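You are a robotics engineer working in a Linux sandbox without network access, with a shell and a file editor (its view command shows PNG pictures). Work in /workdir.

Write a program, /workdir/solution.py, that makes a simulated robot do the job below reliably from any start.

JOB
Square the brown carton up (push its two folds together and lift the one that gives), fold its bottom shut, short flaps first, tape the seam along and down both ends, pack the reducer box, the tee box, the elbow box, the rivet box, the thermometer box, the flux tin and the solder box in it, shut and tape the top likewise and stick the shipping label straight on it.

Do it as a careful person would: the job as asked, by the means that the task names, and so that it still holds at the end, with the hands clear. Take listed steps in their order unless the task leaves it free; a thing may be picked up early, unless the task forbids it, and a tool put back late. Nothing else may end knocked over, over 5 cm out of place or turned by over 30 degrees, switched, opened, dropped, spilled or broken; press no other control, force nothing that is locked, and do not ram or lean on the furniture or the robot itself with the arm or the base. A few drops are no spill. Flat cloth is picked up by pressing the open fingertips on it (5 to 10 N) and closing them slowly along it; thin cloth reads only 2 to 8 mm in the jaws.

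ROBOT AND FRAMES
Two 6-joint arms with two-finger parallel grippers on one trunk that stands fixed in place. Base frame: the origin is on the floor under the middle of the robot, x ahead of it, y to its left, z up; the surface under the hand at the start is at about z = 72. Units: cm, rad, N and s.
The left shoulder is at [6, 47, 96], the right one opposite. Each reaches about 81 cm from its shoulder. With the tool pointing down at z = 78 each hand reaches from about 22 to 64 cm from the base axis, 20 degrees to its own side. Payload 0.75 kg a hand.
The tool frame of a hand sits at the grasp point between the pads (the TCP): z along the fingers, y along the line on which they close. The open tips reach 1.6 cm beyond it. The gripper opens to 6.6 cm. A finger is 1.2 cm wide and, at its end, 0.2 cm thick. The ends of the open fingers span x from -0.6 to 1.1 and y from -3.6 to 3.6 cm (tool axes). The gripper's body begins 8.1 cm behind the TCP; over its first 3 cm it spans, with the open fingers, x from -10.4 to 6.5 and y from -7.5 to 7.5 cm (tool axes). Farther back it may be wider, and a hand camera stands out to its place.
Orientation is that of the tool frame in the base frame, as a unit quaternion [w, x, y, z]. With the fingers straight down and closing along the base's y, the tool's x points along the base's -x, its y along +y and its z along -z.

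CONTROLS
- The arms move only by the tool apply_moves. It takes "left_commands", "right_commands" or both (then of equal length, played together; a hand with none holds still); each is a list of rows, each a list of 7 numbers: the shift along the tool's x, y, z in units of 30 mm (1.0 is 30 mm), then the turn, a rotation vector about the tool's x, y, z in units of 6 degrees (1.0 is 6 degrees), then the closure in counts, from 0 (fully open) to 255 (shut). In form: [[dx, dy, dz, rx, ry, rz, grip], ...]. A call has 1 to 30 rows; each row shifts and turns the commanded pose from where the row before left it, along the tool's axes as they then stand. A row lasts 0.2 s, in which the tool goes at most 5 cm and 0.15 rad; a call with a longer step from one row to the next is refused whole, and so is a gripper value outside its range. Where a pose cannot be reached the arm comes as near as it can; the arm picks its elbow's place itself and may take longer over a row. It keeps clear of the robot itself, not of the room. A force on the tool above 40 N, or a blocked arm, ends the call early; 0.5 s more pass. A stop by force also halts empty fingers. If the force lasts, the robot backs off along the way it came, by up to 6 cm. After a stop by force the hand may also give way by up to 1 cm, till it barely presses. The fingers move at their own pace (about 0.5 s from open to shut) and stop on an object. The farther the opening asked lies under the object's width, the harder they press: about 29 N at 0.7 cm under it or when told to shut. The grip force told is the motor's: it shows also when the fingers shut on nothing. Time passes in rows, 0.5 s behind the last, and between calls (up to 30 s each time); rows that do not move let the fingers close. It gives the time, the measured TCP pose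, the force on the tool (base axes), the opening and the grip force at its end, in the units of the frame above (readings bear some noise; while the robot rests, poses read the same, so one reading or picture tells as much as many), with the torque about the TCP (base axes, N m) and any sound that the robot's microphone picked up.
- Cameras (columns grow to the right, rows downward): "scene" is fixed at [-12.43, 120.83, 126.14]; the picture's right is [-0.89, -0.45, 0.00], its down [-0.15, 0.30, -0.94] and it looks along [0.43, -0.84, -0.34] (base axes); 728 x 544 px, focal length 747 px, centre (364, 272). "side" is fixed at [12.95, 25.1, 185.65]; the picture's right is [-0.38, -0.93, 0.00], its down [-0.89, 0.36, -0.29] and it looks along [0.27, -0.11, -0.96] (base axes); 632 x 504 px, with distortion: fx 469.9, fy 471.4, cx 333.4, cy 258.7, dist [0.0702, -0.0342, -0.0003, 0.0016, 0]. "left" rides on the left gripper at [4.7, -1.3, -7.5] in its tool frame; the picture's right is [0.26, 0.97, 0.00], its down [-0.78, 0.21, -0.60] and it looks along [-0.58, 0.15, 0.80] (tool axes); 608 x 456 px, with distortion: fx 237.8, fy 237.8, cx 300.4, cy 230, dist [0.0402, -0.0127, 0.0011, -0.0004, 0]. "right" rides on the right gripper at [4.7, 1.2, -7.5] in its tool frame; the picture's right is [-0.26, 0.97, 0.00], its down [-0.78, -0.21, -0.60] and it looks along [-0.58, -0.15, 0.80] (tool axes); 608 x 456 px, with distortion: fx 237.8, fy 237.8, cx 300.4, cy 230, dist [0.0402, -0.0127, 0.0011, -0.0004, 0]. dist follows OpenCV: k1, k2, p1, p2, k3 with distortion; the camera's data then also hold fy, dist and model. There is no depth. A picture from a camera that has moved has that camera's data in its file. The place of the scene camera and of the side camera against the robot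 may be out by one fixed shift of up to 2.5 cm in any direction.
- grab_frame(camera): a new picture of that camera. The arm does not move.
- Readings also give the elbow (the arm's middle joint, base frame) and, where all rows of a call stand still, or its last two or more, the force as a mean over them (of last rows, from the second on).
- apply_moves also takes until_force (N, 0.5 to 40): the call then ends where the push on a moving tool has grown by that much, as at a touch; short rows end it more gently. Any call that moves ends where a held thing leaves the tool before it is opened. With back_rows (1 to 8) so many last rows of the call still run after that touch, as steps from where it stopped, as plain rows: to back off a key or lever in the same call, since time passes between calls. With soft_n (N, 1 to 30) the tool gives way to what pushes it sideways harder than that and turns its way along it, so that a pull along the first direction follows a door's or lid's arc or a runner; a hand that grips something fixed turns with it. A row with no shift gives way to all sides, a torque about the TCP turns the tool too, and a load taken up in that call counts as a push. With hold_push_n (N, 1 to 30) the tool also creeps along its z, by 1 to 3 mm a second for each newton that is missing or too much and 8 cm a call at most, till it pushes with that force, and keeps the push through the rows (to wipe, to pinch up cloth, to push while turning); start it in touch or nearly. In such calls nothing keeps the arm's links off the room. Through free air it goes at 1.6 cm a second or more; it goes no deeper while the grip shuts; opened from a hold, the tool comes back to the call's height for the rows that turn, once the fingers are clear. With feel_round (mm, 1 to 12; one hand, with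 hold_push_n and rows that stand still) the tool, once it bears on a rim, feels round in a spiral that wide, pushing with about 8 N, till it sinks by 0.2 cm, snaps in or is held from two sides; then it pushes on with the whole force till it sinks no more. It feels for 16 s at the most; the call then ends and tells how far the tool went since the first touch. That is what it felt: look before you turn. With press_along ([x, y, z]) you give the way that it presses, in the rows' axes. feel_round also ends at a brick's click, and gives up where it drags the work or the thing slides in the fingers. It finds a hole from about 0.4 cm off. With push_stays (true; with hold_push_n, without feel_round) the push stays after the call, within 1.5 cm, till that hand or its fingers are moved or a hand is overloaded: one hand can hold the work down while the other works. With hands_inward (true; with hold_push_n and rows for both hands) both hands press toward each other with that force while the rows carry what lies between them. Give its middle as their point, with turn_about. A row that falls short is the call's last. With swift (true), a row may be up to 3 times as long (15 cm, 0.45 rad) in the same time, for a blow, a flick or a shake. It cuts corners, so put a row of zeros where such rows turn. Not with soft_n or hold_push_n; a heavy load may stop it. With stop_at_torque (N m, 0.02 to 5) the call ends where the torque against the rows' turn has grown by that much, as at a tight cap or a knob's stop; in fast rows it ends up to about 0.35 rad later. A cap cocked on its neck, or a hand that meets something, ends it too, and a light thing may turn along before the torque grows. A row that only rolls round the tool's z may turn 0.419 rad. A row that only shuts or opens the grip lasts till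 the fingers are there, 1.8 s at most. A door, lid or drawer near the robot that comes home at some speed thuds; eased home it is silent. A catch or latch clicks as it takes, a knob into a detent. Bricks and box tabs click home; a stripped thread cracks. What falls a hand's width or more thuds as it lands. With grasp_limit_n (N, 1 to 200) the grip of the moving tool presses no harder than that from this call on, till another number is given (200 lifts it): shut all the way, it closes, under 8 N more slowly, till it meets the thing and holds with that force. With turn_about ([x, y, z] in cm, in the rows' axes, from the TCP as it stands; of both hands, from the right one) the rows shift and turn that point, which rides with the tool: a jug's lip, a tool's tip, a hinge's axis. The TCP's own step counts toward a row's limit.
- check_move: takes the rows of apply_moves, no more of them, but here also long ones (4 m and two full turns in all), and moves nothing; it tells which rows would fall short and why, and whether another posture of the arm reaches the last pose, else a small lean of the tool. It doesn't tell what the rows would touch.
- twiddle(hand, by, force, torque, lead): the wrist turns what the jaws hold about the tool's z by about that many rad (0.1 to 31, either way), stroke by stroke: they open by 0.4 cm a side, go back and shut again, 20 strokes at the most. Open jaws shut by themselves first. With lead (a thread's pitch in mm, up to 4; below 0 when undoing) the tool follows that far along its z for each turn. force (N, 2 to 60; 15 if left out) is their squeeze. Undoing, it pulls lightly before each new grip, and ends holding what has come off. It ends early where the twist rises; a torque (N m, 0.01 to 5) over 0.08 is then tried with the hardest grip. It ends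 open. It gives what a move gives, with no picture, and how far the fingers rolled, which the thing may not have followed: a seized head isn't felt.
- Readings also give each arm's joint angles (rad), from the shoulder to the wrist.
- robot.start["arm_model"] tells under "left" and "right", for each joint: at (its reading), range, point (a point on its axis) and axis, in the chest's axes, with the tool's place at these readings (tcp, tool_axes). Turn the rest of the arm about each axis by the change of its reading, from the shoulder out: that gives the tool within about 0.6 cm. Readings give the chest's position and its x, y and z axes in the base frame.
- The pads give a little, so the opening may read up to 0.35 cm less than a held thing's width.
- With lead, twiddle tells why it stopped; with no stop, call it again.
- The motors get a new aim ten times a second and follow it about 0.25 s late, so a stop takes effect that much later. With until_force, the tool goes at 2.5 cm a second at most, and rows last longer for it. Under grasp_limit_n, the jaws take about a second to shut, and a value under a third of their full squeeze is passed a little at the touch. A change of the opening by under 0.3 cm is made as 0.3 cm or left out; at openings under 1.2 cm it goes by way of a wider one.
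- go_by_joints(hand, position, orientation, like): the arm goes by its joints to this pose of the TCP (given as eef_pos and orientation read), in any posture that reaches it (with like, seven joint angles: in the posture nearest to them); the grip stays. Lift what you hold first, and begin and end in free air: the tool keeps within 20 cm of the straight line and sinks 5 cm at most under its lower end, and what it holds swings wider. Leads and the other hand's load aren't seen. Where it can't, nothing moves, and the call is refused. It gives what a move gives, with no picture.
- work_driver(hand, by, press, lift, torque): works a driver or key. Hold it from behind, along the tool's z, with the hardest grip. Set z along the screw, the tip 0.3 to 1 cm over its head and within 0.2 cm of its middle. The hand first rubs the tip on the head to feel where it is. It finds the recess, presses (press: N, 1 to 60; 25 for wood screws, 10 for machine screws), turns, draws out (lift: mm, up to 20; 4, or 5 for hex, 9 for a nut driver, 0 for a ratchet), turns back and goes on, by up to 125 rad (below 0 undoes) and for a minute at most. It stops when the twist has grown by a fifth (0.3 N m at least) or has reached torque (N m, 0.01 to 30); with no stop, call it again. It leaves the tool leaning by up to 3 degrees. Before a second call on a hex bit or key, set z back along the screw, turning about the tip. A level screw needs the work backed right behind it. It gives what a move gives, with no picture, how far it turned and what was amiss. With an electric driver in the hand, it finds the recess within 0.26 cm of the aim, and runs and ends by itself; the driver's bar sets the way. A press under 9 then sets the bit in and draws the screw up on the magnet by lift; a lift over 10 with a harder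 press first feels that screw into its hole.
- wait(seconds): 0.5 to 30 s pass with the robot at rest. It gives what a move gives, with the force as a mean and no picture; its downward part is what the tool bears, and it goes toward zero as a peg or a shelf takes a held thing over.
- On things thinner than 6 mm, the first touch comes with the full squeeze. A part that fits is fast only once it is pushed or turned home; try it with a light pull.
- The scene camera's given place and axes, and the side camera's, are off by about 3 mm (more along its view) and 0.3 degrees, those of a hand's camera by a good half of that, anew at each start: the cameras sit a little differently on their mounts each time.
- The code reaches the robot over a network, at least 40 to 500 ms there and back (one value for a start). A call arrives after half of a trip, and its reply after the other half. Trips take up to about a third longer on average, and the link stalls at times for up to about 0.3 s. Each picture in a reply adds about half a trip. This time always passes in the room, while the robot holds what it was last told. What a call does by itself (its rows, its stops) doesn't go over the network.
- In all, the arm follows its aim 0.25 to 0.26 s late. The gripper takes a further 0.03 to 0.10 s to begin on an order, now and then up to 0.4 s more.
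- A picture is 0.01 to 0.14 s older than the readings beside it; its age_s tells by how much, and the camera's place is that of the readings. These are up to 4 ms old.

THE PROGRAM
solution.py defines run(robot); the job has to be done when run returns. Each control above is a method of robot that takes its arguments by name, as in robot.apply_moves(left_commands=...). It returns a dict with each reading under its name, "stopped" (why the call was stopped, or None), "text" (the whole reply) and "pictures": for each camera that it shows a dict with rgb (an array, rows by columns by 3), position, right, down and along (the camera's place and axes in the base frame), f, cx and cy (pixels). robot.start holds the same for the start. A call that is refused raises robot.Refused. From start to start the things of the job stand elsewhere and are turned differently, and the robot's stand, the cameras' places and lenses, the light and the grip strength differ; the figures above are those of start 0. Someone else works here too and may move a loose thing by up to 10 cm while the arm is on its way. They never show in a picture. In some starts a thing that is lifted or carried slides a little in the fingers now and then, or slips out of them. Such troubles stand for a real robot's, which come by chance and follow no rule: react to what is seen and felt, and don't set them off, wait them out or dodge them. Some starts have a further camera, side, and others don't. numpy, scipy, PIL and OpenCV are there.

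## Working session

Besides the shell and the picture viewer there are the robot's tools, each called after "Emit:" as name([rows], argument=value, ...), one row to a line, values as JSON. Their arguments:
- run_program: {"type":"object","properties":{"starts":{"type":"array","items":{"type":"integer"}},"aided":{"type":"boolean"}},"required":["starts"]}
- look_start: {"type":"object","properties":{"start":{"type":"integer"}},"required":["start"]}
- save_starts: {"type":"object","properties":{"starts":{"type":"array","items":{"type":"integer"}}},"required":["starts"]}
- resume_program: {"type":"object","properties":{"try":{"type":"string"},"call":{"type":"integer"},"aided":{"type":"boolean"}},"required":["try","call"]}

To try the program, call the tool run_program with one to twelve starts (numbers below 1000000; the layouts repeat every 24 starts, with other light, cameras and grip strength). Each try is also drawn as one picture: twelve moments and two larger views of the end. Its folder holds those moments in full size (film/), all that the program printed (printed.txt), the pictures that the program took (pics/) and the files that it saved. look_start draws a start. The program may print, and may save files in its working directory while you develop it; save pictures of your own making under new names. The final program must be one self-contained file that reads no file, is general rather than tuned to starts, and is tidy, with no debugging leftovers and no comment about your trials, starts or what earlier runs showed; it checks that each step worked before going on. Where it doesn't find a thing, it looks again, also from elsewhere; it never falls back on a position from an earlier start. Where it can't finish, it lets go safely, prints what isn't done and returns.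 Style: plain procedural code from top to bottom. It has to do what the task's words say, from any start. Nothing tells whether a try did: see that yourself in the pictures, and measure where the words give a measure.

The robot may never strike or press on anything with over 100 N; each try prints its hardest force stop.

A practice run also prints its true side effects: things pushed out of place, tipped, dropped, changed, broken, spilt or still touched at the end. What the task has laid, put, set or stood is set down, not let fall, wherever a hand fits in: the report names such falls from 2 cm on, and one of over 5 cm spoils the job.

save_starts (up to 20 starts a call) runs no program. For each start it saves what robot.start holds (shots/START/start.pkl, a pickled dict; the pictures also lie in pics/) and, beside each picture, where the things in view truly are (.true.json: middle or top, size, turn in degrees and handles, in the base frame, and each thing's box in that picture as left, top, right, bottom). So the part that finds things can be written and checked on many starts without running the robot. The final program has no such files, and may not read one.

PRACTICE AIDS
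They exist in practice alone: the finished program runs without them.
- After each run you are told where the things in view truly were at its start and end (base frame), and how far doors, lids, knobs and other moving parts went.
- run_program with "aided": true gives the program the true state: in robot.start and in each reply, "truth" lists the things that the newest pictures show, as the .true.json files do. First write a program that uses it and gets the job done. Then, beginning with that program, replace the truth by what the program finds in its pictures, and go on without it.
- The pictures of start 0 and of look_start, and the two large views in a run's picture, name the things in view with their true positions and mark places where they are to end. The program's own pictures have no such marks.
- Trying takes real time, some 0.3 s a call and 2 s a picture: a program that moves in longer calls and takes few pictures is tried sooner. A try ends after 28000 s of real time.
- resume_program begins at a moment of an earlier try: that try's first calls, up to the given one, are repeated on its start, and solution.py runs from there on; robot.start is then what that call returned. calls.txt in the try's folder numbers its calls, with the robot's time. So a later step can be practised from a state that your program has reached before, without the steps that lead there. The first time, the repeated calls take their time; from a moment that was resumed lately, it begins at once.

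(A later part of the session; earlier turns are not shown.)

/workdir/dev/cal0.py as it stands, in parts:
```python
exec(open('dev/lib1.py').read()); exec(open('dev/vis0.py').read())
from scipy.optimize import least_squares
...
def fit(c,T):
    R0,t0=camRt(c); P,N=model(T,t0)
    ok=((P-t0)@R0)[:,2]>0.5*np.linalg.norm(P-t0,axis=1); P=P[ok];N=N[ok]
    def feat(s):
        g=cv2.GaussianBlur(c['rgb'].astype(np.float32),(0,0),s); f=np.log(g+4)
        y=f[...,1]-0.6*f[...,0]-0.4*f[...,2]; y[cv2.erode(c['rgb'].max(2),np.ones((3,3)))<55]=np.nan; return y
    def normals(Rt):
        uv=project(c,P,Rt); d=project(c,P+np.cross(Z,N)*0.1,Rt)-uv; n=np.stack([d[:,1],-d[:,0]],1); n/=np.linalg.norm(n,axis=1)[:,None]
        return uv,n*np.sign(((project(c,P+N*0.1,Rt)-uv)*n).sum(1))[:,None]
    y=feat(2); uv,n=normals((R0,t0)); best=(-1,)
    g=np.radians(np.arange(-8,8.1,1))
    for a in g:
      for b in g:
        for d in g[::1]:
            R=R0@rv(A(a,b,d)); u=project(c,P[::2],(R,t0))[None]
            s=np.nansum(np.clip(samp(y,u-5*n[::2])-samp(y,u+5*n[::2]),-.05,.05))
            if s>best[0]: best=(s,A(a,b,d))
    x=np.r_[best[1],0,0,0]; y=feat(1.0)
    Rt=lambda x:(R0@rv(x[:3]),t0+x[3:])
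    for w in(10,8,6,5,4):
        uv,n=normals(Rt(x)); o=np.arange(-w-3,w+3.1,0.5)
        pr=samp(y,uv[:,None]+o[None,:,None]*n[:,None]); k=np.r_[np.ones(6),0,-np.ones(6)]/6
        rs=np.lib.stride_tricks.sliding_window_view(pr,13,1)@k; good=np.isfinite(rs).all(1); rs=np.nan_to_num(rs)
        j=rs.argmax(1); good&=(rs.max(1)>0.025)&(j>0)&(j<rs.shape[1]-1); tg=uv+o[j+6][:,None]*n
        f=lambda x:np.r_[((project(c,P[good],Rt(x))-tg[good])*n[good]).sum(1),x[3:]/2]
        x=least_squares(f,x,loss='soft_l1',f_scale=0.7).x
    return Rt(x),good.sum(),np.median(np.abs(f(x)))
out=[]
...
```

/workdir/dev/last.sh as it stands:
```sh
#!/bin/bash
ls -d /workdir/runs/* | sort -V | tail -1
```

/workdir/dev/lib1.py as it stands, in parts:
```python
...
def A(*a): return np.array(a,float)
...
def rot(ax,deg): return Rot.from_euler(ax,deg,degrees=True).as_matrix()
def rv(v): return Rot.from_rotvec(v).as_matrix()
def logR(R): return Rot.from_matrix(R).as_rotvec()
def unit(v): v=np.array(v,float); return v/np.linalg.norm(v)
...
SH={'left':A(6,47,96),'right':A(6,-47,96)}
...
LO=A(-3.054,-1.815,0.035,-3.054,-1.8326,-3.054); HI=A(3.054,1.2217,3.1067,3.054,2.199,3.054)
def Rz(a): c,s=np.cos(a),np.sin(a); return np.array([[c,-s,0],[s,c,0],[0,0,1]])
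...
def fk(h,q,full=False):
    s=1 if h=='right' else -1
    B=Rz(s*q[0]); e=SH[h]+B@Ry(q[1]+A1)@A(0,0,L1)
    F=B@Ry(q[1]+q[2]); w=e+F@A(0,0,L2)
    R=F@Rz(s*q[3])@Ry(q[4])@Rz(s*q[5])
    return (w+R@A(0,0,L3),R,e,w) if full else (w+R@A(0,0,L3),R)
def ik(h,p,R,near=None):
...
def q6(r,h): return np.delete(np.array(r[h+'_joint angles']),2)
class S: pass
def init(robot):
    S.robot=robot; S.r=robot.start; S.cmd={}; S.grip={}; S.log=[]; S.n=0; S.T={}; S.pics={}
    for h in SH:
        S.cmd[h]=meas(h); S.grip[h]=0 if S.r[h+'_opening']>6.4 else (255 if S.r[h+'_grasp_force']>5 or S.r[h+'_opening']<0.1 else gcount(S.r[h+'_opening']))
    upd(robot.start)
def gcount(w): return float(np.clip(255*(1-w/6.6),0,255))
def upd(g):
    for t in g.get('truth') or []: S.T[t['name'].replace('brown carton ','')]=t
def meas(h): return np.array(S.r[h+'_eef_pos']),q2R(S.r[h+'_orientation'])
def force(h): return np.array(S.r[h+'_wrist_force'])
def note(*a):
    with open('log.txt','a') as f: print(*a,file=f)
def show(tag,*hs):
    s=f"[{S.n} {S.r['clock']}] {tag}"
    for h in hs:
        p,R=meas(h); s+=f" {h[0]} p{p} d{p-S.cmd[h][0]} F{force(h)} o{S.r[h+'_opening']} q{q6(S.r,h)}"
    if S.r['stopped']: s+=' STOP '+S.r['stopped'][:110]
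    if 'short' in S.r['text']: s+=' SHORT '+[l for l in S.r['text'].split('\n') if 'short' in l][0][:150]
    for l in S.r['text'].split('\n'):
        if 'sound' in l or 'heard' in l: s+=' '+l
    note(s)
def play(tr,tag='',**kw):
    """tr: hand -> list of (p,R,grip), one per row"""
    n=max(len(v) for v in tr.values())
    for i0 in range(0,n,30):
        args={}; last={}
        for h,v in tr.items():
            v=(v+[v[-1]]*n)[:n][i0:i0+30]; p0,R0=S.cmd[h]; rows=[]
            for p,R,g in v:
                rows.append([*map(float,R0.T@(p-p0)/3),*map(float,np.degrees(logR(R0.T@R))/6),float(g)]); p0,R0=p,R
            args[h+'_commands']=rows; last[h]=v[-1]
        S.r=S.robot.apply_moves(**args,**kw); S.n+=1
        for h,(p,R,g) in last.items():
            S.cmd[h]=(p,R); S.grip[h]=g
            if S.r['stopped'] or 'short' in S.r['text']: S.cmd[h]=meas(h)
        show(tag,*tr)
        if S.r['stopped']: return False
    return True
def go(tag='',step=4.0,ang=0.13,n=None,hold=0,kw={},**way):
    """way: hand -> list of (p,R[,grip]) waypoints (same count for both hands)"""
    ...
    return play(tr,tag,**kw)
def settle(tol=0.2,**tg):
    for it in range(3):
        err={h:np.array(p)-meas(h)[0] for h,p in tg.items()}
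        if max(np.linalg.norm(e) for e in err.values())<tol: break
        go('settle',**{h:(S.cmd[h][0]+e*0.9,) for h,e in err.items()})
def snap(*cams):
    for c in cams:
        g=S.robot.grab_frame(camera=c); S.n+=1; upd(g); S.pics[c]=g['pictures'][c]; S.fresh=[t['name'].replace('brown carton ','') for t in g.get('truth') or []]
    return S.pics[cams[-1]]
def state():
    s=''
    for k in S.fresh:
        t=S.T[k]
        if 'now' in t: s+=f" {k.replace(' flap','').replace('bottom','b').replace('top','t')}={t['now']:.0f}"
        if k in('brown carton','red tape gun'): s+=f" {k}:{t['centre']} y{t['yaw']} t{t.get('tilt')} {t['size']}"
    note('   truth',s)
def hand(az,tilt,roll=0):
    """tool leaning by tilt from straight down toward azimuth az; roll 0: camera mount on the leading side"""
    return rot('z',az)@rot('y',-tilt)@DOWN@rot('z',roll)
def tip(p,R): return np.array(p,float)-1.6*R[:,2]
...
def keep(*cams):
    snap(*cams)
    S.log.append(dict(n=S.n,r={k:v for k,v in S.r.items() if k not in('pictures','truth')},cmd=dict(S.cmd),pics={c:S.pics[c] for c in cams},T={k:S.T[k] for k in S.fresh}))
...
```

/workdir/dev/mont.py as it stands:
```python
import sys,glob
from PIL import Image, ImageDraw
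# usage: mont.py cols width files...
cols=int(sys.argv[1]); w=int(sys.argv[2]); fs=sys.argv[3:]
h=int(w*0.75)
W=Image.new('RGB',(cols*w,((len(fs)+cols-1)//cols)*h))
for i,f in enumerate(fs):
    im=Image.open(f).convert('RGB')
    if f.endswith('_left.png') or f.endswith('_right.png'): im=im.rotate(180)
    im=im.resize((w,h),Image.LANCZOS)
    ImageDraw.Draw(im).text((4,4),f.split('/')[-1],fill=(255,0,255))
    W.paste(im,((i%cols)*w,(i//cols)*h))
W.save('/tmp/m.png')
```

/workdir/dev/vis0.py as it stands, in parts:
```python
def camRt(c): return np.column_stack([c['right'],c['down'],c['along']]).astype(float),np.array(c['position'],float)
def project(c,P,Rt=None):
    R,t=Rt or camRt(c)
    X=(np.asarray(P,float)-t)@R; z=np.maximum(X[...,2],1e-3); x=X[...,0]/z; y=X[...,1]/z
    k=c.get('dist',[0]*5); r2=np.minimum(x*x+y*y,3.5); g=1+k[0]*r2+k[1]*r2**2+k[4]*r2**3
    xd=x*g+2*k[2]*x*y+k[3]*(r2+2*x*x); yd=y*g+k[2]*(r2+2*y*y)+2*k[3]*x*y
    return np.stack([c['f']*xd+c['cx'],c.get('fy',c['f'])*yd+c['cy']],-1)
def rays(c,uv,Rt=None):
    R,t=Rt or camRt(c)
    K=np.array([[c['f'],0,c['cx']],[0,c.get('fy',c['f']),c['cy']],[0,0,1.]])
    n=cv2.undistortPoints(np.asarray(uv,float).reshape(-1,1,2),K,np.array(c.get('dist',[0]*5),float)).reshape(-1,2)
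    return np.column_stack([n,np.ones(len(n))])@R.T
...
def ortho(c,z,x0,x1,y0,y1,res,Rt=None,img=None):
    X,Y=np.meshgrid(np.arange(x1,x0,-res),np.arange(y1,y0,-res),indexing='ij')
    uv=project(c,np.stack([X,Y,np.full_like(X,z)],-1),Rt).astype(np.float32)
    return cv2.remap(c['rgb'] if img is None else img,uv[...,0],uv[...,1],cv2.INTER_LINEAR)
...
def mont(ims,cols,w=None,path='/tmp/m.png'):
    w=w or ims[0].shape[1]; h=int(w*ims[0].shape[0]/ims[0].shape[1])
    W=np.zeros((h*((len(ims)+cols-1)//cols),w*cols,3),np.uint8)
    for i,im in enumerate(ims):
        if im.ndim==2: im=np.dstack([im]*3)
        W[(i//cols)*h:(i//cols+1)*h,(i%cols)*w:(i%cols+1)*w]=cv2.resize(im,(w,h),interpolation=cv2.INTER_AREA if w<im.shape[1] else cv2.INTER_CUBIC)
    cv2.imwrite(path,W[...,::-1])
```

```bash
cd /workdir; python3 - <<'E'
s=open('dev/cal0.py').read()
s=s[:s.index('out=[]')].replace("return Rt(x),good.sum(),np.median(np.abs(f(x)))","return Rt(x),P[good],tg[good],n[good]")
s+='''
def feats(c):
    g=cv2.cvtColor(c['rgb'],cv2.COLOR_RGB2GRAY)
    kp,de=cv2.SIFT_create(contrastThreshold=0.02).detectAndCompute(cv2.resize(g,None,fx=1.5,fy=1.5,interpolation=cv2.INTER_CUBIC),None)
    uv=(np.array([k.pt for k in kp])+0.5)/1.5-0.5
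    return uv,de
def run(d,h):
    L=pickle.load(open(d+'/keep.pkl','rb')); T={}
    for e in L: T.update(e['T'])
    V=[]
    for e in L:
        if h in e['pics']:
            c=e['pics'][h]; q=q6(e['r'],h)
            if V and np.abs(V[-1]['q']-q).max()<0.05: continue
            Rt,P,tg,n=fit(c,T); p,Rh=fk(h,q); R0,t0=camRt(c)
            uv,de=feats(c); V.append(dict(c=c,q=q,P=P,tg=tg,n=n,Rc=Rh.T@R0,tc=Rh.T@(t0-p),uv=uv,de=de,ray=rays(c,uv,(np.eye(3),0)),Rt=Rt))
    M=[]; bf=cv2.BFMatcher()
    for i in range(len(V)):
        for j in range(i):
            m=np.array([(a.queryIdx,a.trainIdx) for a,b in bf.knnMatch(V[i]['de'],V[j]['de'],k=2) if a.distance<0.7*b.distance])
            if len(m)<8: continue
            m=m[np.linalg.norm(V[i]['uv'][m[:,0]]-V[j]['uv'][m[:,1]],axis=1)>4]
            if len(m)>8 and np.linalg.norm(V[i]['Rt'][1]-V[j]['Rt'][1])>3: M.append((i,j,V[i]['ray'][m[:,0]],V[j]['ray'][m[:,1]]))
    def cams(x):
        out=[]
        for k,v in enumerate(V):
            q=v['q']; p,R,e,w=fk(h,q,True); ax=Rz((1 if h=='right' else -1)*q[0])[:,0]
            lev=A(0,((e+w)/2-SH[h])@ax/30,(w-e)@ax/30,0,R[:,2]@ax,0)
            dq=x[:6]+lev*A(0,x[6],x[7],0,x[8],0)+x[15+6*k:21+6*k]
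            p,R=fk(h,q+dq); out.append((R@v['Rc']@rv(x[9:12]),p+R@(v['tc']+x[12:15]),p,R))
        return out
    def res(x,sg):
        C=cams(x); r=[]
        for v,(R,t,_,_) in zip(V,C): r.append(((project(v['c'],v['P'],(R,t))-v['tg'])*v['n']).sum(1)*0.6)
        for i,j,a,b in M:
            a=a@C[i][0].T; b=b@C[j][0].T; t=C[j][1]-C[i][1]; na=np.cross(t,a); nb=np.cross(t,b)
            r.append(238*(na*b).sum(1)/np.sqrt((na**2).sum(1)+(nb**2).sum(1)))
        r=np.concatenate(r); r=np.sign(r)*np.sqrt(np.log1p((r/sg)**2))*sg
        return np.r_[r,x[:9]/0.1,x[9:12]/0.003,x[12:15]/0.15,x[15:]/S.bl]
    x=np.zeros(15+6*len(V))
    for sg,S.bl in((10,0.0005),(3,0.0005),(1,0.0005),(1,0.004)):
        x=least_squares(res,x,args=(sg,),x_scale=np.r_[[0.01]*12,[0.3]*3,[0.01]*6*len(V)],max_nfev=12).x
        if sg==1: print(d,h,'off',np.degrees(x[:6]),'sag',np.degrees(x[6:9]),'he',np.degrees(x[9:12]),x[12:15],'med',np.median(np.abs(res(x,100))).round(2),len(res(x,1)))
    for k,(v,(R,t,p,Rh)) in enumerate(zip(V,cams(x))):
        p0,R0=fk(h,v['q']); print('  ',v['q'].round(1),np.degrees(x[15+6*k:21+6*k]).round(1),'rot',np.degrees(logR(R0.T@Rh)).round(1),'tcp',(p-p0).round(1))
for d in sys.argv[1:]:
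    for h in SH: run(d,h)
'''
open('dev/cal1.py','w').write(s)
E
time python3 dev/cal1.py runs/008_start8 runs/008_start11
```

```text
runs/008_start8 left off [-1.2  -0.76 -1.13  4.08 -1.45  2.02] sag [0.04 1.89 0.17] he [-0.19 -0.04 -0.04] [0.05 0.05 0.02] med 0.72 4343
runs/008_start8 left off [-1.04 -0.85 -3.53  3.88 -2.35  2.15] sag [-0.38  5.49  0.19] he [-0.27  0.    0.01] [ 0.03 -0.04  0.02] med 0.71 4343
   [ 0.8 -0.   1.8 -0.   1.4  0.3] [ 0.2 -0.1  0.  -0.1 -0.1  0.1] rot [ 4.  -0.7 -4. ] tcp [-0.6 -0.5 -0.2]
   [ 0.8  0.5  1.1 -0.   1.6  0.1] [ 0.1  0.1 -0.  -0.1  0.   0.1] rot [ 3.9 -1.2 -3.3] tcp [-0.3 -0.4  0.1]
   [ 0.8  0.5  1.1 -0.   1.6  1.1] [ 0.  -0.1 -0.   0.1  0.1  0. ] rot [ 3.1  3.  -3.3] tcp [-0.4 -0.4  0.2]
   [ 0.8  0.5  1.1 -0.   1.6 -0.9] [-0.2 -0.   0.1  0.1 -0.1 -0.2] rot [ 1.  -4.2 -3.3] tcp [-0.2 -0.3  0.1]
   [ 0.9  0.2  1.7 -0.1  0.8  0.1] [ 0.   0.4 -0.2 -0.3  0.1  0. ] rot [ 2.3 -1.3 -5.7] tcp [ 0.  -0.   0.1]
   [ 0.8  0.4  1.3 -0.   0.9  0.1] [-0.3 -0.1  0.1  0.4 -0.1 -0.5] rot [ 2.8 -1.4 -5.4] tcp [-0.   0.2  0.3]
   [ 0.8  0.4  1.  -0.   1.2  1.6] [ 0.1  0.   0.1 -0.1  0.   0.2] rot [ 1.3  3.1 -4.6] tcp [-0.2 -0.1  0.2]
   [ 0.8  0.4  1.  -0.   1.2  3.1] [-0.1 -0.1  0.1  0.2  0.   0.1] rot [-3.   1.8 -4.8] tcp [-0.1 -0.   0.4]
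   [ 0.8 -0.   1.8  0.   1.4  0.3] [ 0.1 -0.1 -0.1 -0.   0.   0.1] rot [ 4.1 -0.6 -4. ] tcp [-0.6 -0.5 -0.1]
runs/008_start8 right off [-0.99 -0.53 -1.4   4.11 -1.88 -0.7 ] sag [ 0.19  2.07 -0.11] he [-0.01  0.21  0.15] [ 0.24  0.06 -0.08] med 0.65 9243
runs/008_start8 right off [-1.23 -0.14 -4.51  4.38 -2.16 -0.99] sag [-0.31  5.53  0.29] he [-0.06  0.2   0.15] [ 0.29  0.07 -0.08] med 0.6 9243
   [ 0.8 -0.   1.8  0.   1.4  0.3] [-0.  -0.1 -0.1 -0.   0.1 -0. ] rot [-4.6 -0.6  1.2] tcp [-0.3  0.8 -0.1]
   [0.8 0.4 1.1 0.  1.6 0.1] [-0.1  0.   0.1  0.  -0.  -0.1] rot [-4.5 -1.2  0.4] tcp [-0.   0.5 -0.1]
   [0.8 0.5 1.1 0.  1.6 1.1] [ 0.4  0.2  0.  -0.4 -0.1  0.6] rot [-3.1  3.   0.6] tcp [-0.2  0.7 -0.2]
   [ 0.8  0.5  1.1  0.   1.6 -0.9] [-0.  -0.1  0.2  0.1 -0.1 -0. ] rot [-1.2 -4.6  0.4] tcp [-0.1  0.6 -0.1]
   [ 0.9  0.2  1.7 -0.   0.8  0.1] [ 0.1 -0.1  0.   0.   0.2 -0. ] rot [-2.7 -1.4  3.2] tcp [0.1 0.2 0.3]
   [ 0.8  0.4  1.3 -0.   0.9  0.1] [-0.1 -0.  -0.   0.2 -0.2 -0.2] rot [-3.  -1.7  2.9] tcp [0.3 0.1 0.3]
   [ 0.8  0.4  1.  -0.   1.2  1.6] [-0.1 -0.1  0.1  0.1 -0.1  0.1] rot [-1.4  3.4  2. ] tcp [0.1 0.2 0.2]
   [ 0.8  0.4  1.  -0.   1.2 -1.5] [-0.1 -0.2  0.   0.1 -0.   0. ] rot [ 1.6 -3.5  1.9] tcp [0.1 0.3 0.4]
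   [ 1.   0.2  1.8  0.   1.  -0.1] [ 0.1  0.2 -0.1  0.1  0.2 -0.2] rot [-3.2 -2.2  2.6] tcp [-0.   0.7  0.1]
   [ 1.   0.2  1.1  0.   1.8 -0.1] [-0.1 -0.1  0.1 -0.  -0.   0.1] rot [-4.1 -2.1 -0.4] tcp [-0.2  0.7 -0.1]
   [ 0.4  0.4  1.5  0.2  1.2 -1. ] [ 0.1  0.3  0.1 -0.2 -0.3  0.1] rot [-0.4 -4.2  1.7] tcp [ 0.3  0.6 -0.1]
   [ 0.4  0.2  1.6  0.5  1.2 -1.3] [-0.1 -0.1  0.  -0.   0.1 -0.2] rot [ 1.1 -4.3  1.7] tcp [0.5 0.3 0.7]
   [ 0.8 -0.   1.8  0.   1.4  0.3] [-0.1  0.1 -0.3  0.   0.2 -0.1] rot [-4.6 -0.5  1.3] tcp [-0.2  0.8 -0. ]
runs/008_start11 left off [-0.6   0.95 -1.22  1.24  2.47  2.47] sag [-0.38 -0.05  0.12] he [-0.12  0.06  0.04] [ 0.08 -0.1  -0.  ] med 0.67 6598
runs/008_start11 left off [-1.05  0.92  1.73  1.66  3.15  1.97] sag [ 0.27 -4.07  0.04] he [-0.12  0.14  0.13] [ 0.09 -0.23 -0.07] med 0.63 6598
   [ 0.8 -0.   1.8 -0.   1.4  0.3] [-0.1 -0.1  0.2 -0.   0.1 -0.1] rot [ 0.9  2.7 -3.4] tcp [-0.   0.2  0.4]
   [ 0.8  0.5  1.1 -0.   1.6  0.1] [-0.1  0.  -0.1  0.   0.1 -0.1] rot [ 1.4  2.2 -3. ] tcp [0.2 0.4 0.3]
   [ 0.8  0.5  1.1 -0.   1.6  1.1] [ 0.2 -0.  -0.1 -0.3  0.1  0.2] rot [-1.3  2.1 -3. ] tcp [0.  0.3 0.2]
   [ 0.8  0.5  1.1 -0.   1.6 -0.9] [-0.1  0.1  0.1 -0.  -0.3 -0.2] rot [ 2.5 -0.2 -2.9] tcp [0.2 0.4 0.1]
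   [ 0.9  0.2  1.7 -0.1  0.8  0.1] [ 0.2 -0.   0.   0.  -0.1  0. ] rot [ 0.6  2.3 -4. ] tcp [ 0.3  0.2 -0.1]
   [ 0.8  0.4  1.3 -0.   0.9  0.1] [ 0.  -0.  -0.1  0.3  0.1 -0. ] rot [ 0.9  2.1 -3.9] tcp [ 0.3  0.4 -0.1]
   [ 0.8  0.4  1.  -0.   1.2  1.6] [ 0.1 -0.  -0.2  0.1  0.1  0.1] rot [-2.   1.1 -3.5] tcp [ 0.2  0.4 -0. ]
   [ 0.8  0.4  1.  -0.   1.2 -1.5] [-0.  -0.2  0.1  0.3 -0.1 -0. ] rot [ 2.  -1.2 -3.5] tcp [ 0.1  0.5 -0.1]
   [ 1.   0.2  1.8  0.   1.  -0.1] [-0.  -0.2  0.1  0.1 -0.3 -0.1] rot [ 1.5  1.8 -3.9] tcp [0.2 0.2 0.1]
   [ 1.   0.2  1.1 -0.   1.8 -0.1] [-0.1  0.  -0.1 -0.1 -0.   0. ] rot [ 1.7  1.8 -2.8] tcp [0.2 0.4 0.3]
   [ 0.4  0.4  1.4  0.1  1.2 -1. ] [ 0.2  0.1 -0.  -0.3  0.   0.2] rot [ 2.4  0.  -3.3] tcp [0.1 0.1 0.2]
   [ 0.4  0.2  1.6  0.5  1.2 -1.3] [-0.   0.4 -0.2 -0.1  0.2  0.1] rot [ 2.5 -0.7 -3.1] tcp [0.2 0.1 0.3]
   [ 0.8 -0.   1.8 -0.   1.4  0.3] [-0.2 -0.1  0.2 -0.   0.1 -0.1] rot [ 1.   2.6 -3.4] tcp [0.  0.2 0.4]
runs/008_start11 right off [ 0.33  0.33 -1.81  0.27 -2.59 -0.17] sag [ 0.04  2.67 -0.54] he [-0.35 -0.07 -0.08] [ 0.13  0.11 -0.47] med 0.69 3443
runs/008_start11 right off [ 0.22  0.32 -0.84  0.46 -2.29 -0.39] sag [ 0.41  1.19 -1.07] he [-0.36 -0.13 -0.11] [ 0.17  0.12 -0.54] med 0.61 3443
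   [ 0.8 -0.   1.8  0.   1.4  0.3] [-0.  -0.  -0.2 -0.   0.3 -0. ] rot [-0.8 -1.2 -0.5] tcp [ 0.3  0.7 -0.4]
   [0.8 0.5 1.1 0.  1.6 0.1] [-0.1 -0.1 -0.1 -0.  -0.  -0.2] rot [-0.6 -1.4 -0.6] tcp [ 0.4  0.7 -0.7]
   [0.8 0.5 1.1 0.  1.6 1.1] [-0.   0.3 -0.  -0.1 -0.1  0.2] rot [-1.1 -0.1 -0.3] tcp [ 0.3  0.8 -1.1]
   [ 0.8  0.5  1.1  0.   1.6 -0.9] [ 0.1  0.1 -0.1 -0.1 -0.3 -0.1] rot [ 1.  -1.2 -0.7] tcp [ 0.3  0.9 -0.8]
   [ 0.9  0.2  1.7 -0.   0.8  0.1] [ 0.2  0.1 -0.   0.  -0.2 -0.1] rot [-0.7 -1.8 -0.5] tcp [ 0.1  0.9 -0.4]
   [ 0.8  0.4  1.3 -0.   0.9  0. ] [ 0.  -0.3  0.3 -0.  -0.  -0.1] rot [-0.5 -1.8 -0.4] tcp [ 0.2  0.7 -0.4]
   [ 0.8  0.4  1.  -0.   1.2  1.6] [-0.  -0.1  0.2 -0.1  0.1  0.2] rot [-1.6  0.5 -0.2] tcp [ 0.3  0.8 -0.5]
   [ 0.8  0.4  1.  -0.   1.2  3.1] [-0.1  0.   0.2  0.2  0.1 -0.1] rot [ 0.5  1.5 -0.3] tcp [ 0.4  0.8 -0.7]
   [ 0.8 -0.   1.8  0.   1.4  0.3] [ 0.1  0.  -0.2  0.1  0.2  0.1] rot [-0.9 -1.2 -0.4] tcp [ 0.2  0.8 -0.4]
real	1m28.697s
user	2m1.096s
sys	0m0.703s
```

```bash
cd /workdir
cat > /tmp/a.py <<'E'
exec(open('dev/lib1.py').read()); exec(open('dev/vis0.py').read())
ims=[]
for i in range(24):
    c=pickle.load(open(f'shots/{i}/start.pkl','rb'))['pictures']['side']
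    im=ortho(c,73,10,90,-70,70,0.3)
    for x in(20,40,60): cv2.line(im,(0,int((90-x)/0.3)),(470,int((90-x)/0.3)),(0,255,255),1)
    cv2.line(im,(233,0),(233,270),(0,255,255),1); cv2.putText(im,str(i),(5,20),0,0.7,(255,0,255),2)
    ims.append(im)
mont(ims,4)
E
python3 /tmp/a.py
```

```text
(no output)
```

View /tmp/m.png

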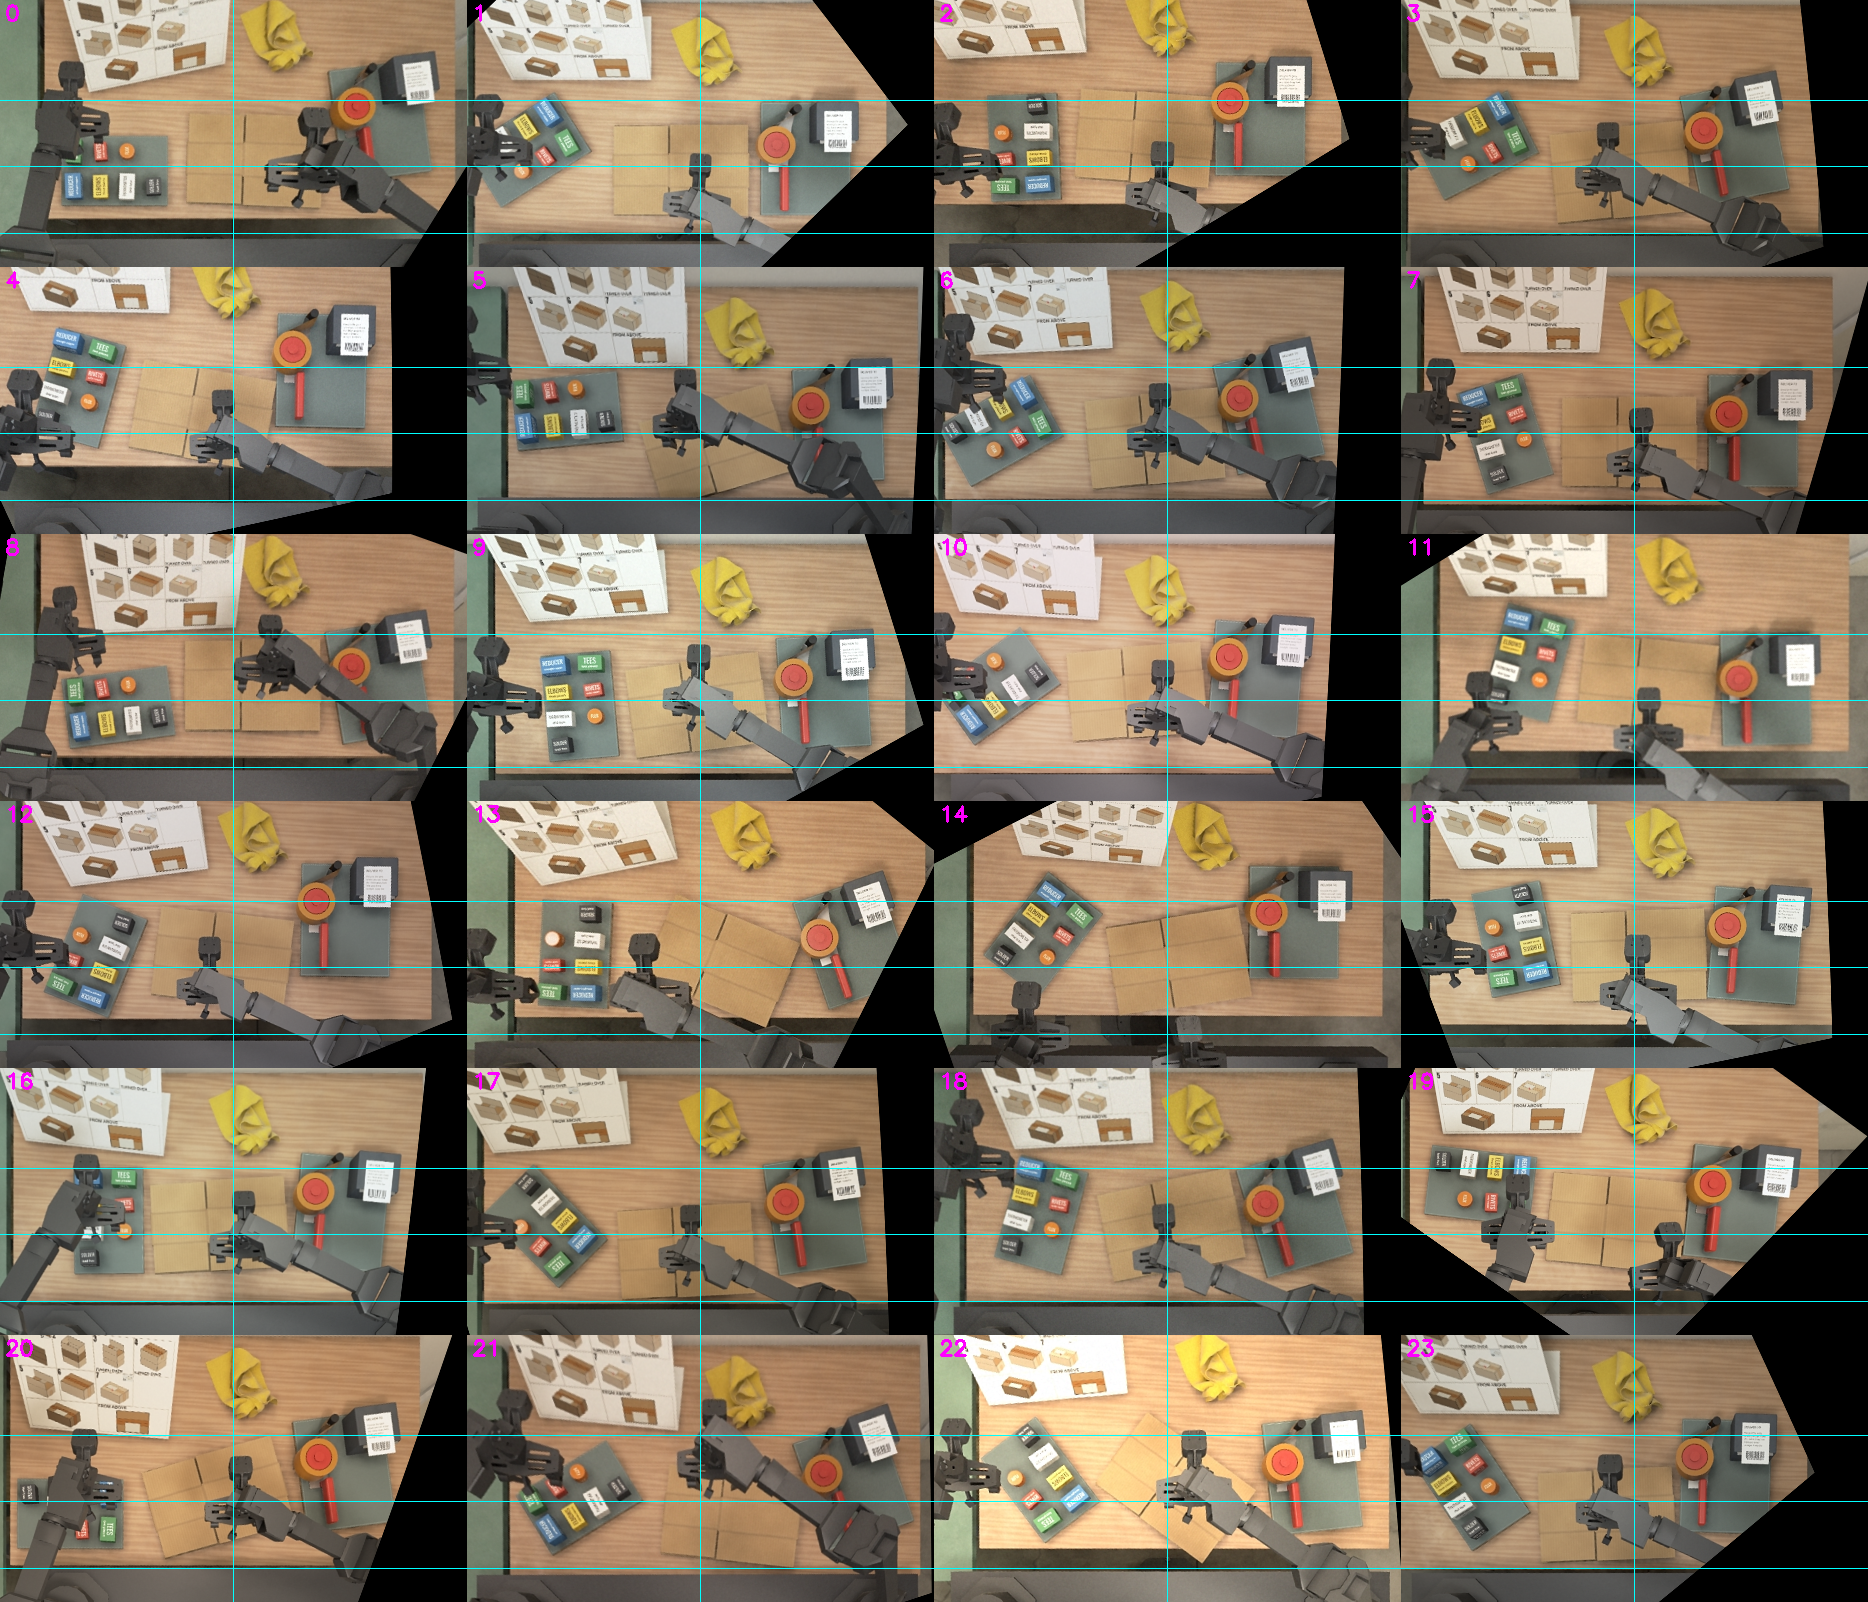

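```bash
cd /workdir; python3 - <<'E'
s=open('dev/lib1.py').read()
a=s.index('class S: pass'); b=s.index('def settle(')
new='''class S: pass
OFFS={8:([-1.2,-.76,.7,4.08,-1.45,2.02],[-.99,-.53,.65,4.11,-1.88,-.7]),11:([-.6,.75,-1.27,1.24,2.47,2.47],[.33,.35,.75,.27,-2.7,-.17])}
def init(robot,start=None):
    S.robot=robot; S.r=robot.start; S.cmd={}; S.q={}; S.grip={}; S.log=[]; S.n=0; S.T={}; S.pics={}; S.fresh=[]
    S.off={h:np.radians(OFFS[start][i]) if start is not None else np.zeros(6) for i,h in enumerate(SH)}
    for h in SH:
        sync(h); S.grip[h]=0 if S.r[h+'_opening']>6.4 else (255 if S.r[h+'_grasp_force']>5 or S.r[h+'_opening']<0.1 else gcount(S.r[h+'_opening']))
    upd(robot.start)
def gcount(w): return float(np.clip(255*(1-w/6.6),0,255))
def upd(g):
    for t in g.get('truth') or []: S.T[t['name'].replace('brown carton ','')]=t
def meas(h): return fk(h,q6(S.r,h)+S.off[h])
def sync(h): S.cmd[h]=meas(h); S.q[h]=q6(S.r,h)+S.off[h]
def force(h): return np.array(S.r[h+'_wrist_force'])
def note(*a):
    with open('log.txt','a') as f: print(*a,file=f)
def show(tag,*hs):
    s=f"[{S.n} {S.r['clock']:.0f}] {tag}"
    for h in hs:
        p,R=meas(h); s+=f" {h[0]} p{p.round(1)} d{(p-S.cmd[h][0]).round(1)} a{np.degrees(np.linalg.norm(logR(R@S.cmd[h][1].T))):.0f} F{force(h).round(0)} o{S.r[h+'_opening']:.1f} q{q6(S.r,h).round(1)}"
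    if S.r['stopped']: s+=' STOP '+S.r['stopped'][11:80]
    if 'short' in S.r['text']: s+=' SHORT '+[l for l in S.r['text'].split('\\n') if 'short' in l][0][55:170]
    for l in S.r['text'].split('\\n'):
        if 'sound' in l or 'heard' in l: s+=' '+l
    note(' '.join(s.split()).replace('[ ','['))
def solve(h,p,R,near):
    for k in range(40):
        q=ik(h,p,R,near)
        if q is not None: break
        p=p+0.3*unit(SH[h]-(p-L3*R[:,2]))
    if k: note('   beyond reach',h,p.round(1),k*0.3)
    for j in (3,5): q[j]+=2*np.pi*np.round((near[j]-q[j])/(2*np.pi))
    if (q-S.off[h]<LO).any() or (q-S.off[h]>HI).any(): note('   limit',h,q)
    return q
def play(tr,tag='',**kw):
    """tr: hand -> list of (q,grip), one per row; q true joint angles"""
    n=max(len(v) for v in tr.values())
    for i0 in range(0,n,30):
        args={}; last={}
        for h,v in tr.items():
            v=(v+[v[-1]]*n)[:n][i0:i0+30]; p0,R0=fk(h,S.q[h]-S.off[h]); rows=[]
            for q,g in v:
                p,R=fk(h,q-S.off[h])
                rows.append([*map(float,R0.T@(p-p0)/3),*map(float,np.degrees(logR(R0.T@R))/6),float(g)]); p0,R0=p,R
            args[h+'_commands']=rows; last[h]=v[-1]
        S.r=S.robot.apply_moves(**args,**kw); S.n+=1
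        for h,(q,g) in last.items():
            S.q[h]=q; S.cmd[h]=fk(h,q); S.grip[h]=g
            if S.r['stopped'] or 'short' in S.r['text']: sync(h)
        show(tag,*tr)
        if S.r['stopped']: return False
    return True
def go(tag='',step=4.0,ang=0.125,n=None,hold=0,kw={},joint=False,**way):
    """way: hand -> list of (p,R[,grip]) waypoints (same count for both hands)"""
    tr={h:[] for h in way}; cur={h:(*S.cmd[h],S.grip[h]) for h in way}; qc={h:S.q[h] for h in way}
    way={h:(v if isinstance(v,list) else [v]) for h,v in way.items()}
    for k in range(max(len(v) for v in way.values())):
        nx={}
        for h,v in way.items():
            w=v[min(k,len(v)-1)]
            nx[h]=(cur[h][0] if w[0] is None else np.array(w[0],float),cur[h][1] if len(w)<2 or w[1] is None else w[1],w[2] if len(w)>2 else cur[h][2])
        if joint:
            qt={h:ik(h,*nx[h][:2],qc[h]*A(1,1,1,0.5,1,0.5)) for h in way}; m=1
            for h in way:
                F=[fk(h,qc[h]+(qt[h]-qc[h])*s) for s in np.linspace(0,1,21)]
                m=max(m,*[int(np.ceil(20*max(np.linalg.norm(b[0]-a[0])/step,np.linalg.norm(logR(a[1].T@b[1]))/ang))) for a,b in zip(F,F[1:])])
            for h in way:
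                tr[h]+=[(qc[h]+(qt[h]-qc[h])*i/m,nx[h][2]) for i in range(1,m+1)]; qc[h]=qt[h]
        else:
            m=n or max(1,*[int(np.ceil(max(np.linalg.norm(nx[h][0]-cur[h][0])/step,np.linalg.norm(logR(cur[h][1].T@nx[h][1]))/ang))) for h in way])
            for h in way:
                d=logR(cur[h][1].T@nx[h][1])
                for i in range(1,m+1):
                    qc[h]=solve(h,cur[h][0]+(nx[h][0]-cur[h][0])*i/m,cur[h][1]@rv(d*i/m),qc[h]); tr[h].append((qc[h],nx[h][2]))
        cur=nx
    for h in tr: tr[h]+=[tr[h][-1]]*hold
    return play(tr,tag,**kw)
'''
open('dev/lib1.py','w').write(s[:a]+new+s[b:])
E
cat > dev/e1.py <<'E'
def run(robot):
    init(robot,8)
    c=S.T['brown carton']; C=A(*c['centre']); yaw=c['yaw']
    ex=rot('z',yaw)@A(1,0,0); C[2]=72
    RL=hand(-40,10); RR=hand(40,10)
    pl=tip(C-7*ex+3*Z,RL); pr=tip(C+24*ex+3*Z,RR)
    go('above',joint=True,left=(pl+8*Z,RL,255),right=(pr+8*Z,RR,255))
    go('low',left=(pl,),right=(pr,))
    go('touch',step=0.4,kw=dict(until_force=6),left=(pl-3*Z,))
    go('touch',step=0.4,kw=dict(until_force=6),right=(pr-3.5*Z,))
    d=A(-5,1,-0.3)
    go('drag',step=1,left=[(S.cmd['left'][0]-0.3*Z,),(S.cmd['left'][0]+d,)],right=[(S.cmd['right'][0]-0.3*Z,),(S.cmd['right'][0]+d,)])
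    go('up',left=(S.cmd['left'][0]+5*Z,),right=(S.cmd['right'][0]+5*Z,))
    snap('scene'); state()
    c=S.T['brown carton']; C=A(*c['centre']); yaw=c['yaw']
    ex=rot('z',yaw)@A(1,0,0); C[2]=72
    Lf=C-12*ex; Rf=Lf+41*ex
    RL=hand(yaw,0); RR=hand(yaw+180,20)
    g=150
    go('above',joint=True,left=(tip(Lf-1.5*ex+6*Z,RL),RL,g),right=(tip(Rf+1.2*ex+6*Z,RR),RR,g))
    pl=tip(Lf-1.5*ex+2*Z,RL); pr=tip(Rf+1.2*ex+2*Z,RR)
    go('low',left=(pl,),right=(pr,)); settle(left=pl,right=pr)
    go('touch',step=0.4,kw=dict(until_force=6),left=(pl-3*Z,))
    go('touch',step=0.4,kw=dict(until_force=6),right=(pr-3.5*Z,))
    snap('scene'); state()
    go('in',step=0.5,left=(tip(Lf-0.2*ex+0.2*Z,RL),),right=(tip(Rf-0.8*ex+0.3*Z,RR),))
    snap('scene'); state()
    for th in (10,20,35,50,65,80,90,100,110):
        t=np.radians(th); w=24+17*np.cos(t); sh=min(8.5,(41-w)*0.8)
        l=Lf+sh*ex; wd=np.cos(t)*ex+np.sin(t)*Z
        RL=hand(yaw,np.interp(th,[30,100],[0,60])); RR=hand(yaw+180,np.interp(th,[20,90],[20,50]))
        r=l+24*ex+np.interp(th,[0,20,90],[16,15.5,14])*wd
        l=l+np.interp(th,[40,80],[0,4])*wd
        go(f'th{th}',step=1,left=(tip(l-0.4*ex+0.3*Z,RL),RL),right=(tip(r+np.interp(th,[10,60],[0,0.6])*ex,RR),RR))
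        snap('scene'); state()
    go('off',step=1,right=(S.cmd['right'][0]+14*ex,))
    snap('scene'); state()
    go('off',step=1,left=(S.cmd['left'][0]-2*ex+12*Z,))
    S.r=robot.wait(seconds=5)
    snap('scene','side'); state()
E
cat dev/lib1.py dev/e1.py > solution.py
cat > dev/v.sh <<'E'
#!/bin/bash
# v.sh cols width [pattern] : log + montage of last run
D=$(/workdir/dev/last.sh); sed -E 's/ q\[[^]]*\]//g; s/ \[24.0, 10.1, 0.4\]//; s/ \[30.7, 12.5, 5.8\]//; s/\. / /g; s/\.\]/]/g' $D/log.txt | cut -c1-220 | tail -n ${4:-60}
python3 /workdir/dev/mont.py $1 $2 $(ls $D/pics/*png | grep -v '/000_' | grep -E "${3:-.}")
E
chmod +x dev/v.sh
```

```text
(no output)
```

Emit:
run_program(starts=[8], aided=true)

```text
start 8: the program ran to its end; ended at 62 s after 41 calls; force stops 0; side effects: none; picture: runs/009_start8/film.png
truly, at the start (base frame, cm): brown carton middle [45.4, 2.7, 72.2], turned -90.0 degrees; reducer box middle [32.1, 45.3, 75.2], turned 9.0 degrees; brown carton inside top [41.0, 2.7, 80.8], turned -90.0 degrees; tee box middle [42.4, 46.7, 74.8], turned 4.0 degrees; elbow box middle [33.1, 37.6, 74.6], turned 8.0 degrees; rivet box middle [43.5, 39.0, 74.5], turned 11.0 degrees; thermometer box middle [34.2, 29.9, 74.7], turned 5.0 degrees; flux tin middle [44.5, 31.2, 74.6], turned 7.0 degrees; solder box middle [35.2, 22.1, 75.0], turned 10.0 degrees; shipping label middle [54.9, -49.4, 80.7], turned -80.0 degrees; brown carton front bottom flap middle [36.1, 2.7, 72.2], turned to 0.0 degrees (shut 90.0, open 0.0); brown carton left bottom flap middle [36.4, 6.2, 72.9], turned to 0.0 degrees (shut 90.0, open 0.0); brown carton back bottom flap middle [36.1, -14.3, 73.2], turned to 0.0 degrees (shut 90.0, open 0.0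); brown carton left wall middle [45.4, 6.2, 72.9], turned to 2.0 degrees (shut 90.0, open 0.0); order board middle [38.8, 34.4, 72.6], turned 7.0 degrees; brown carton back wall middle [45.5, -14.3, 73.2], turned to 178.0 degrees (shut 90.0, open 0.0)
truly, at the end (base frame, cm): brown carton middle [41.8, -3.0, 72.2], turned -86.0 degrees; reducer box middle [32.1, 45.4, 75.2], turned 9.0 degrees; brown carton inside top [37.3, -3.3, 80.8], turned -86.0 degrees; tee box middle [42.4, 46.7, 74.8], turned 4.0 degrees; elbow box middle [33.1, 37.6, 74.6], turned 8.0 degrees; rivet box middle [43.5, 39.0, 74.5], turned 11.0 degrees; thermometer box middle [34.2, 29.9, 74.7], turned 5.0 degrees; flux tin middle [44.5, 31.2, 74.6], turned 7.0 degrees; solder box middle [35.2, 22.1, 75.0], turned 10.0 degrees; shipping label middle [55.6, -51.6, 80.7], turned -85.0 degrees; brown carton back wall middle [43.0, -20.0, 73.2], turned to 178.0 degrees (shut 90.0, open 0.0); red tape gun middle [47.2, -38.5, 76.1], turned 3.0 degrees; brown carton back bottom flap middle [33.6, -20.6, 73.2], turned to 0.1 degrees (shut 90.0, open 0.0); brown carton back top flap middle [52.3, -19.3, 73.1], turned to 0.3 degrees (shut 90.0, open 0.0); brown carton left wall middle [41.5, 0.5, 72.9], turned to 2.0 degrees (shut 90.0, open 0.0); brown carton left top flap middle [50.5, 1.1, 72.9], turned to 0.1 degrees (shut 90.0, open 0.0)
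truly, parts that move: brown carton front bottom flap turns from 90 (shut) to 0 (open) degrees: 0 at the start, 0 to 0.1 on the way, 0.1 at the end; brown carton left bottom flap turns from 90 (shut) to 0 (open) degrees: 0 at the start, 0 to 0.1 on the way, 0.1 at the end; brown carton back bottom flap turns from 90 (shut) to 0 (open) degrees: 0 at the start, 0 to 0.1 on the way, 0.1 at the end; brown carton left wall turns from 90 (shut) to 0 (open) degrees: 2 at the start, 2 to 4.9 on the way, 2 at the end; brown carton back wall turns from 90 (shut) to 0 (open) degrees: 178 at the start, 175.1 to 178 on the way, 178 at the end; brown carton left top flap turns from 90 (shut) to 0 (open) degrees: 0 at the start, 0 to 0.1 on the way, 0.1 at the end; brown carton back top flap turns from 90 (shut) to 0 (open) degrees: 0 at the start, 0 to 0.3 on the way, 0.3 at the end; brown carton front top flap turns from 90 (shut) to 0 (open) degrees: 0.1 at the start, 0 to 0.1 on the way, 0 at the end
```

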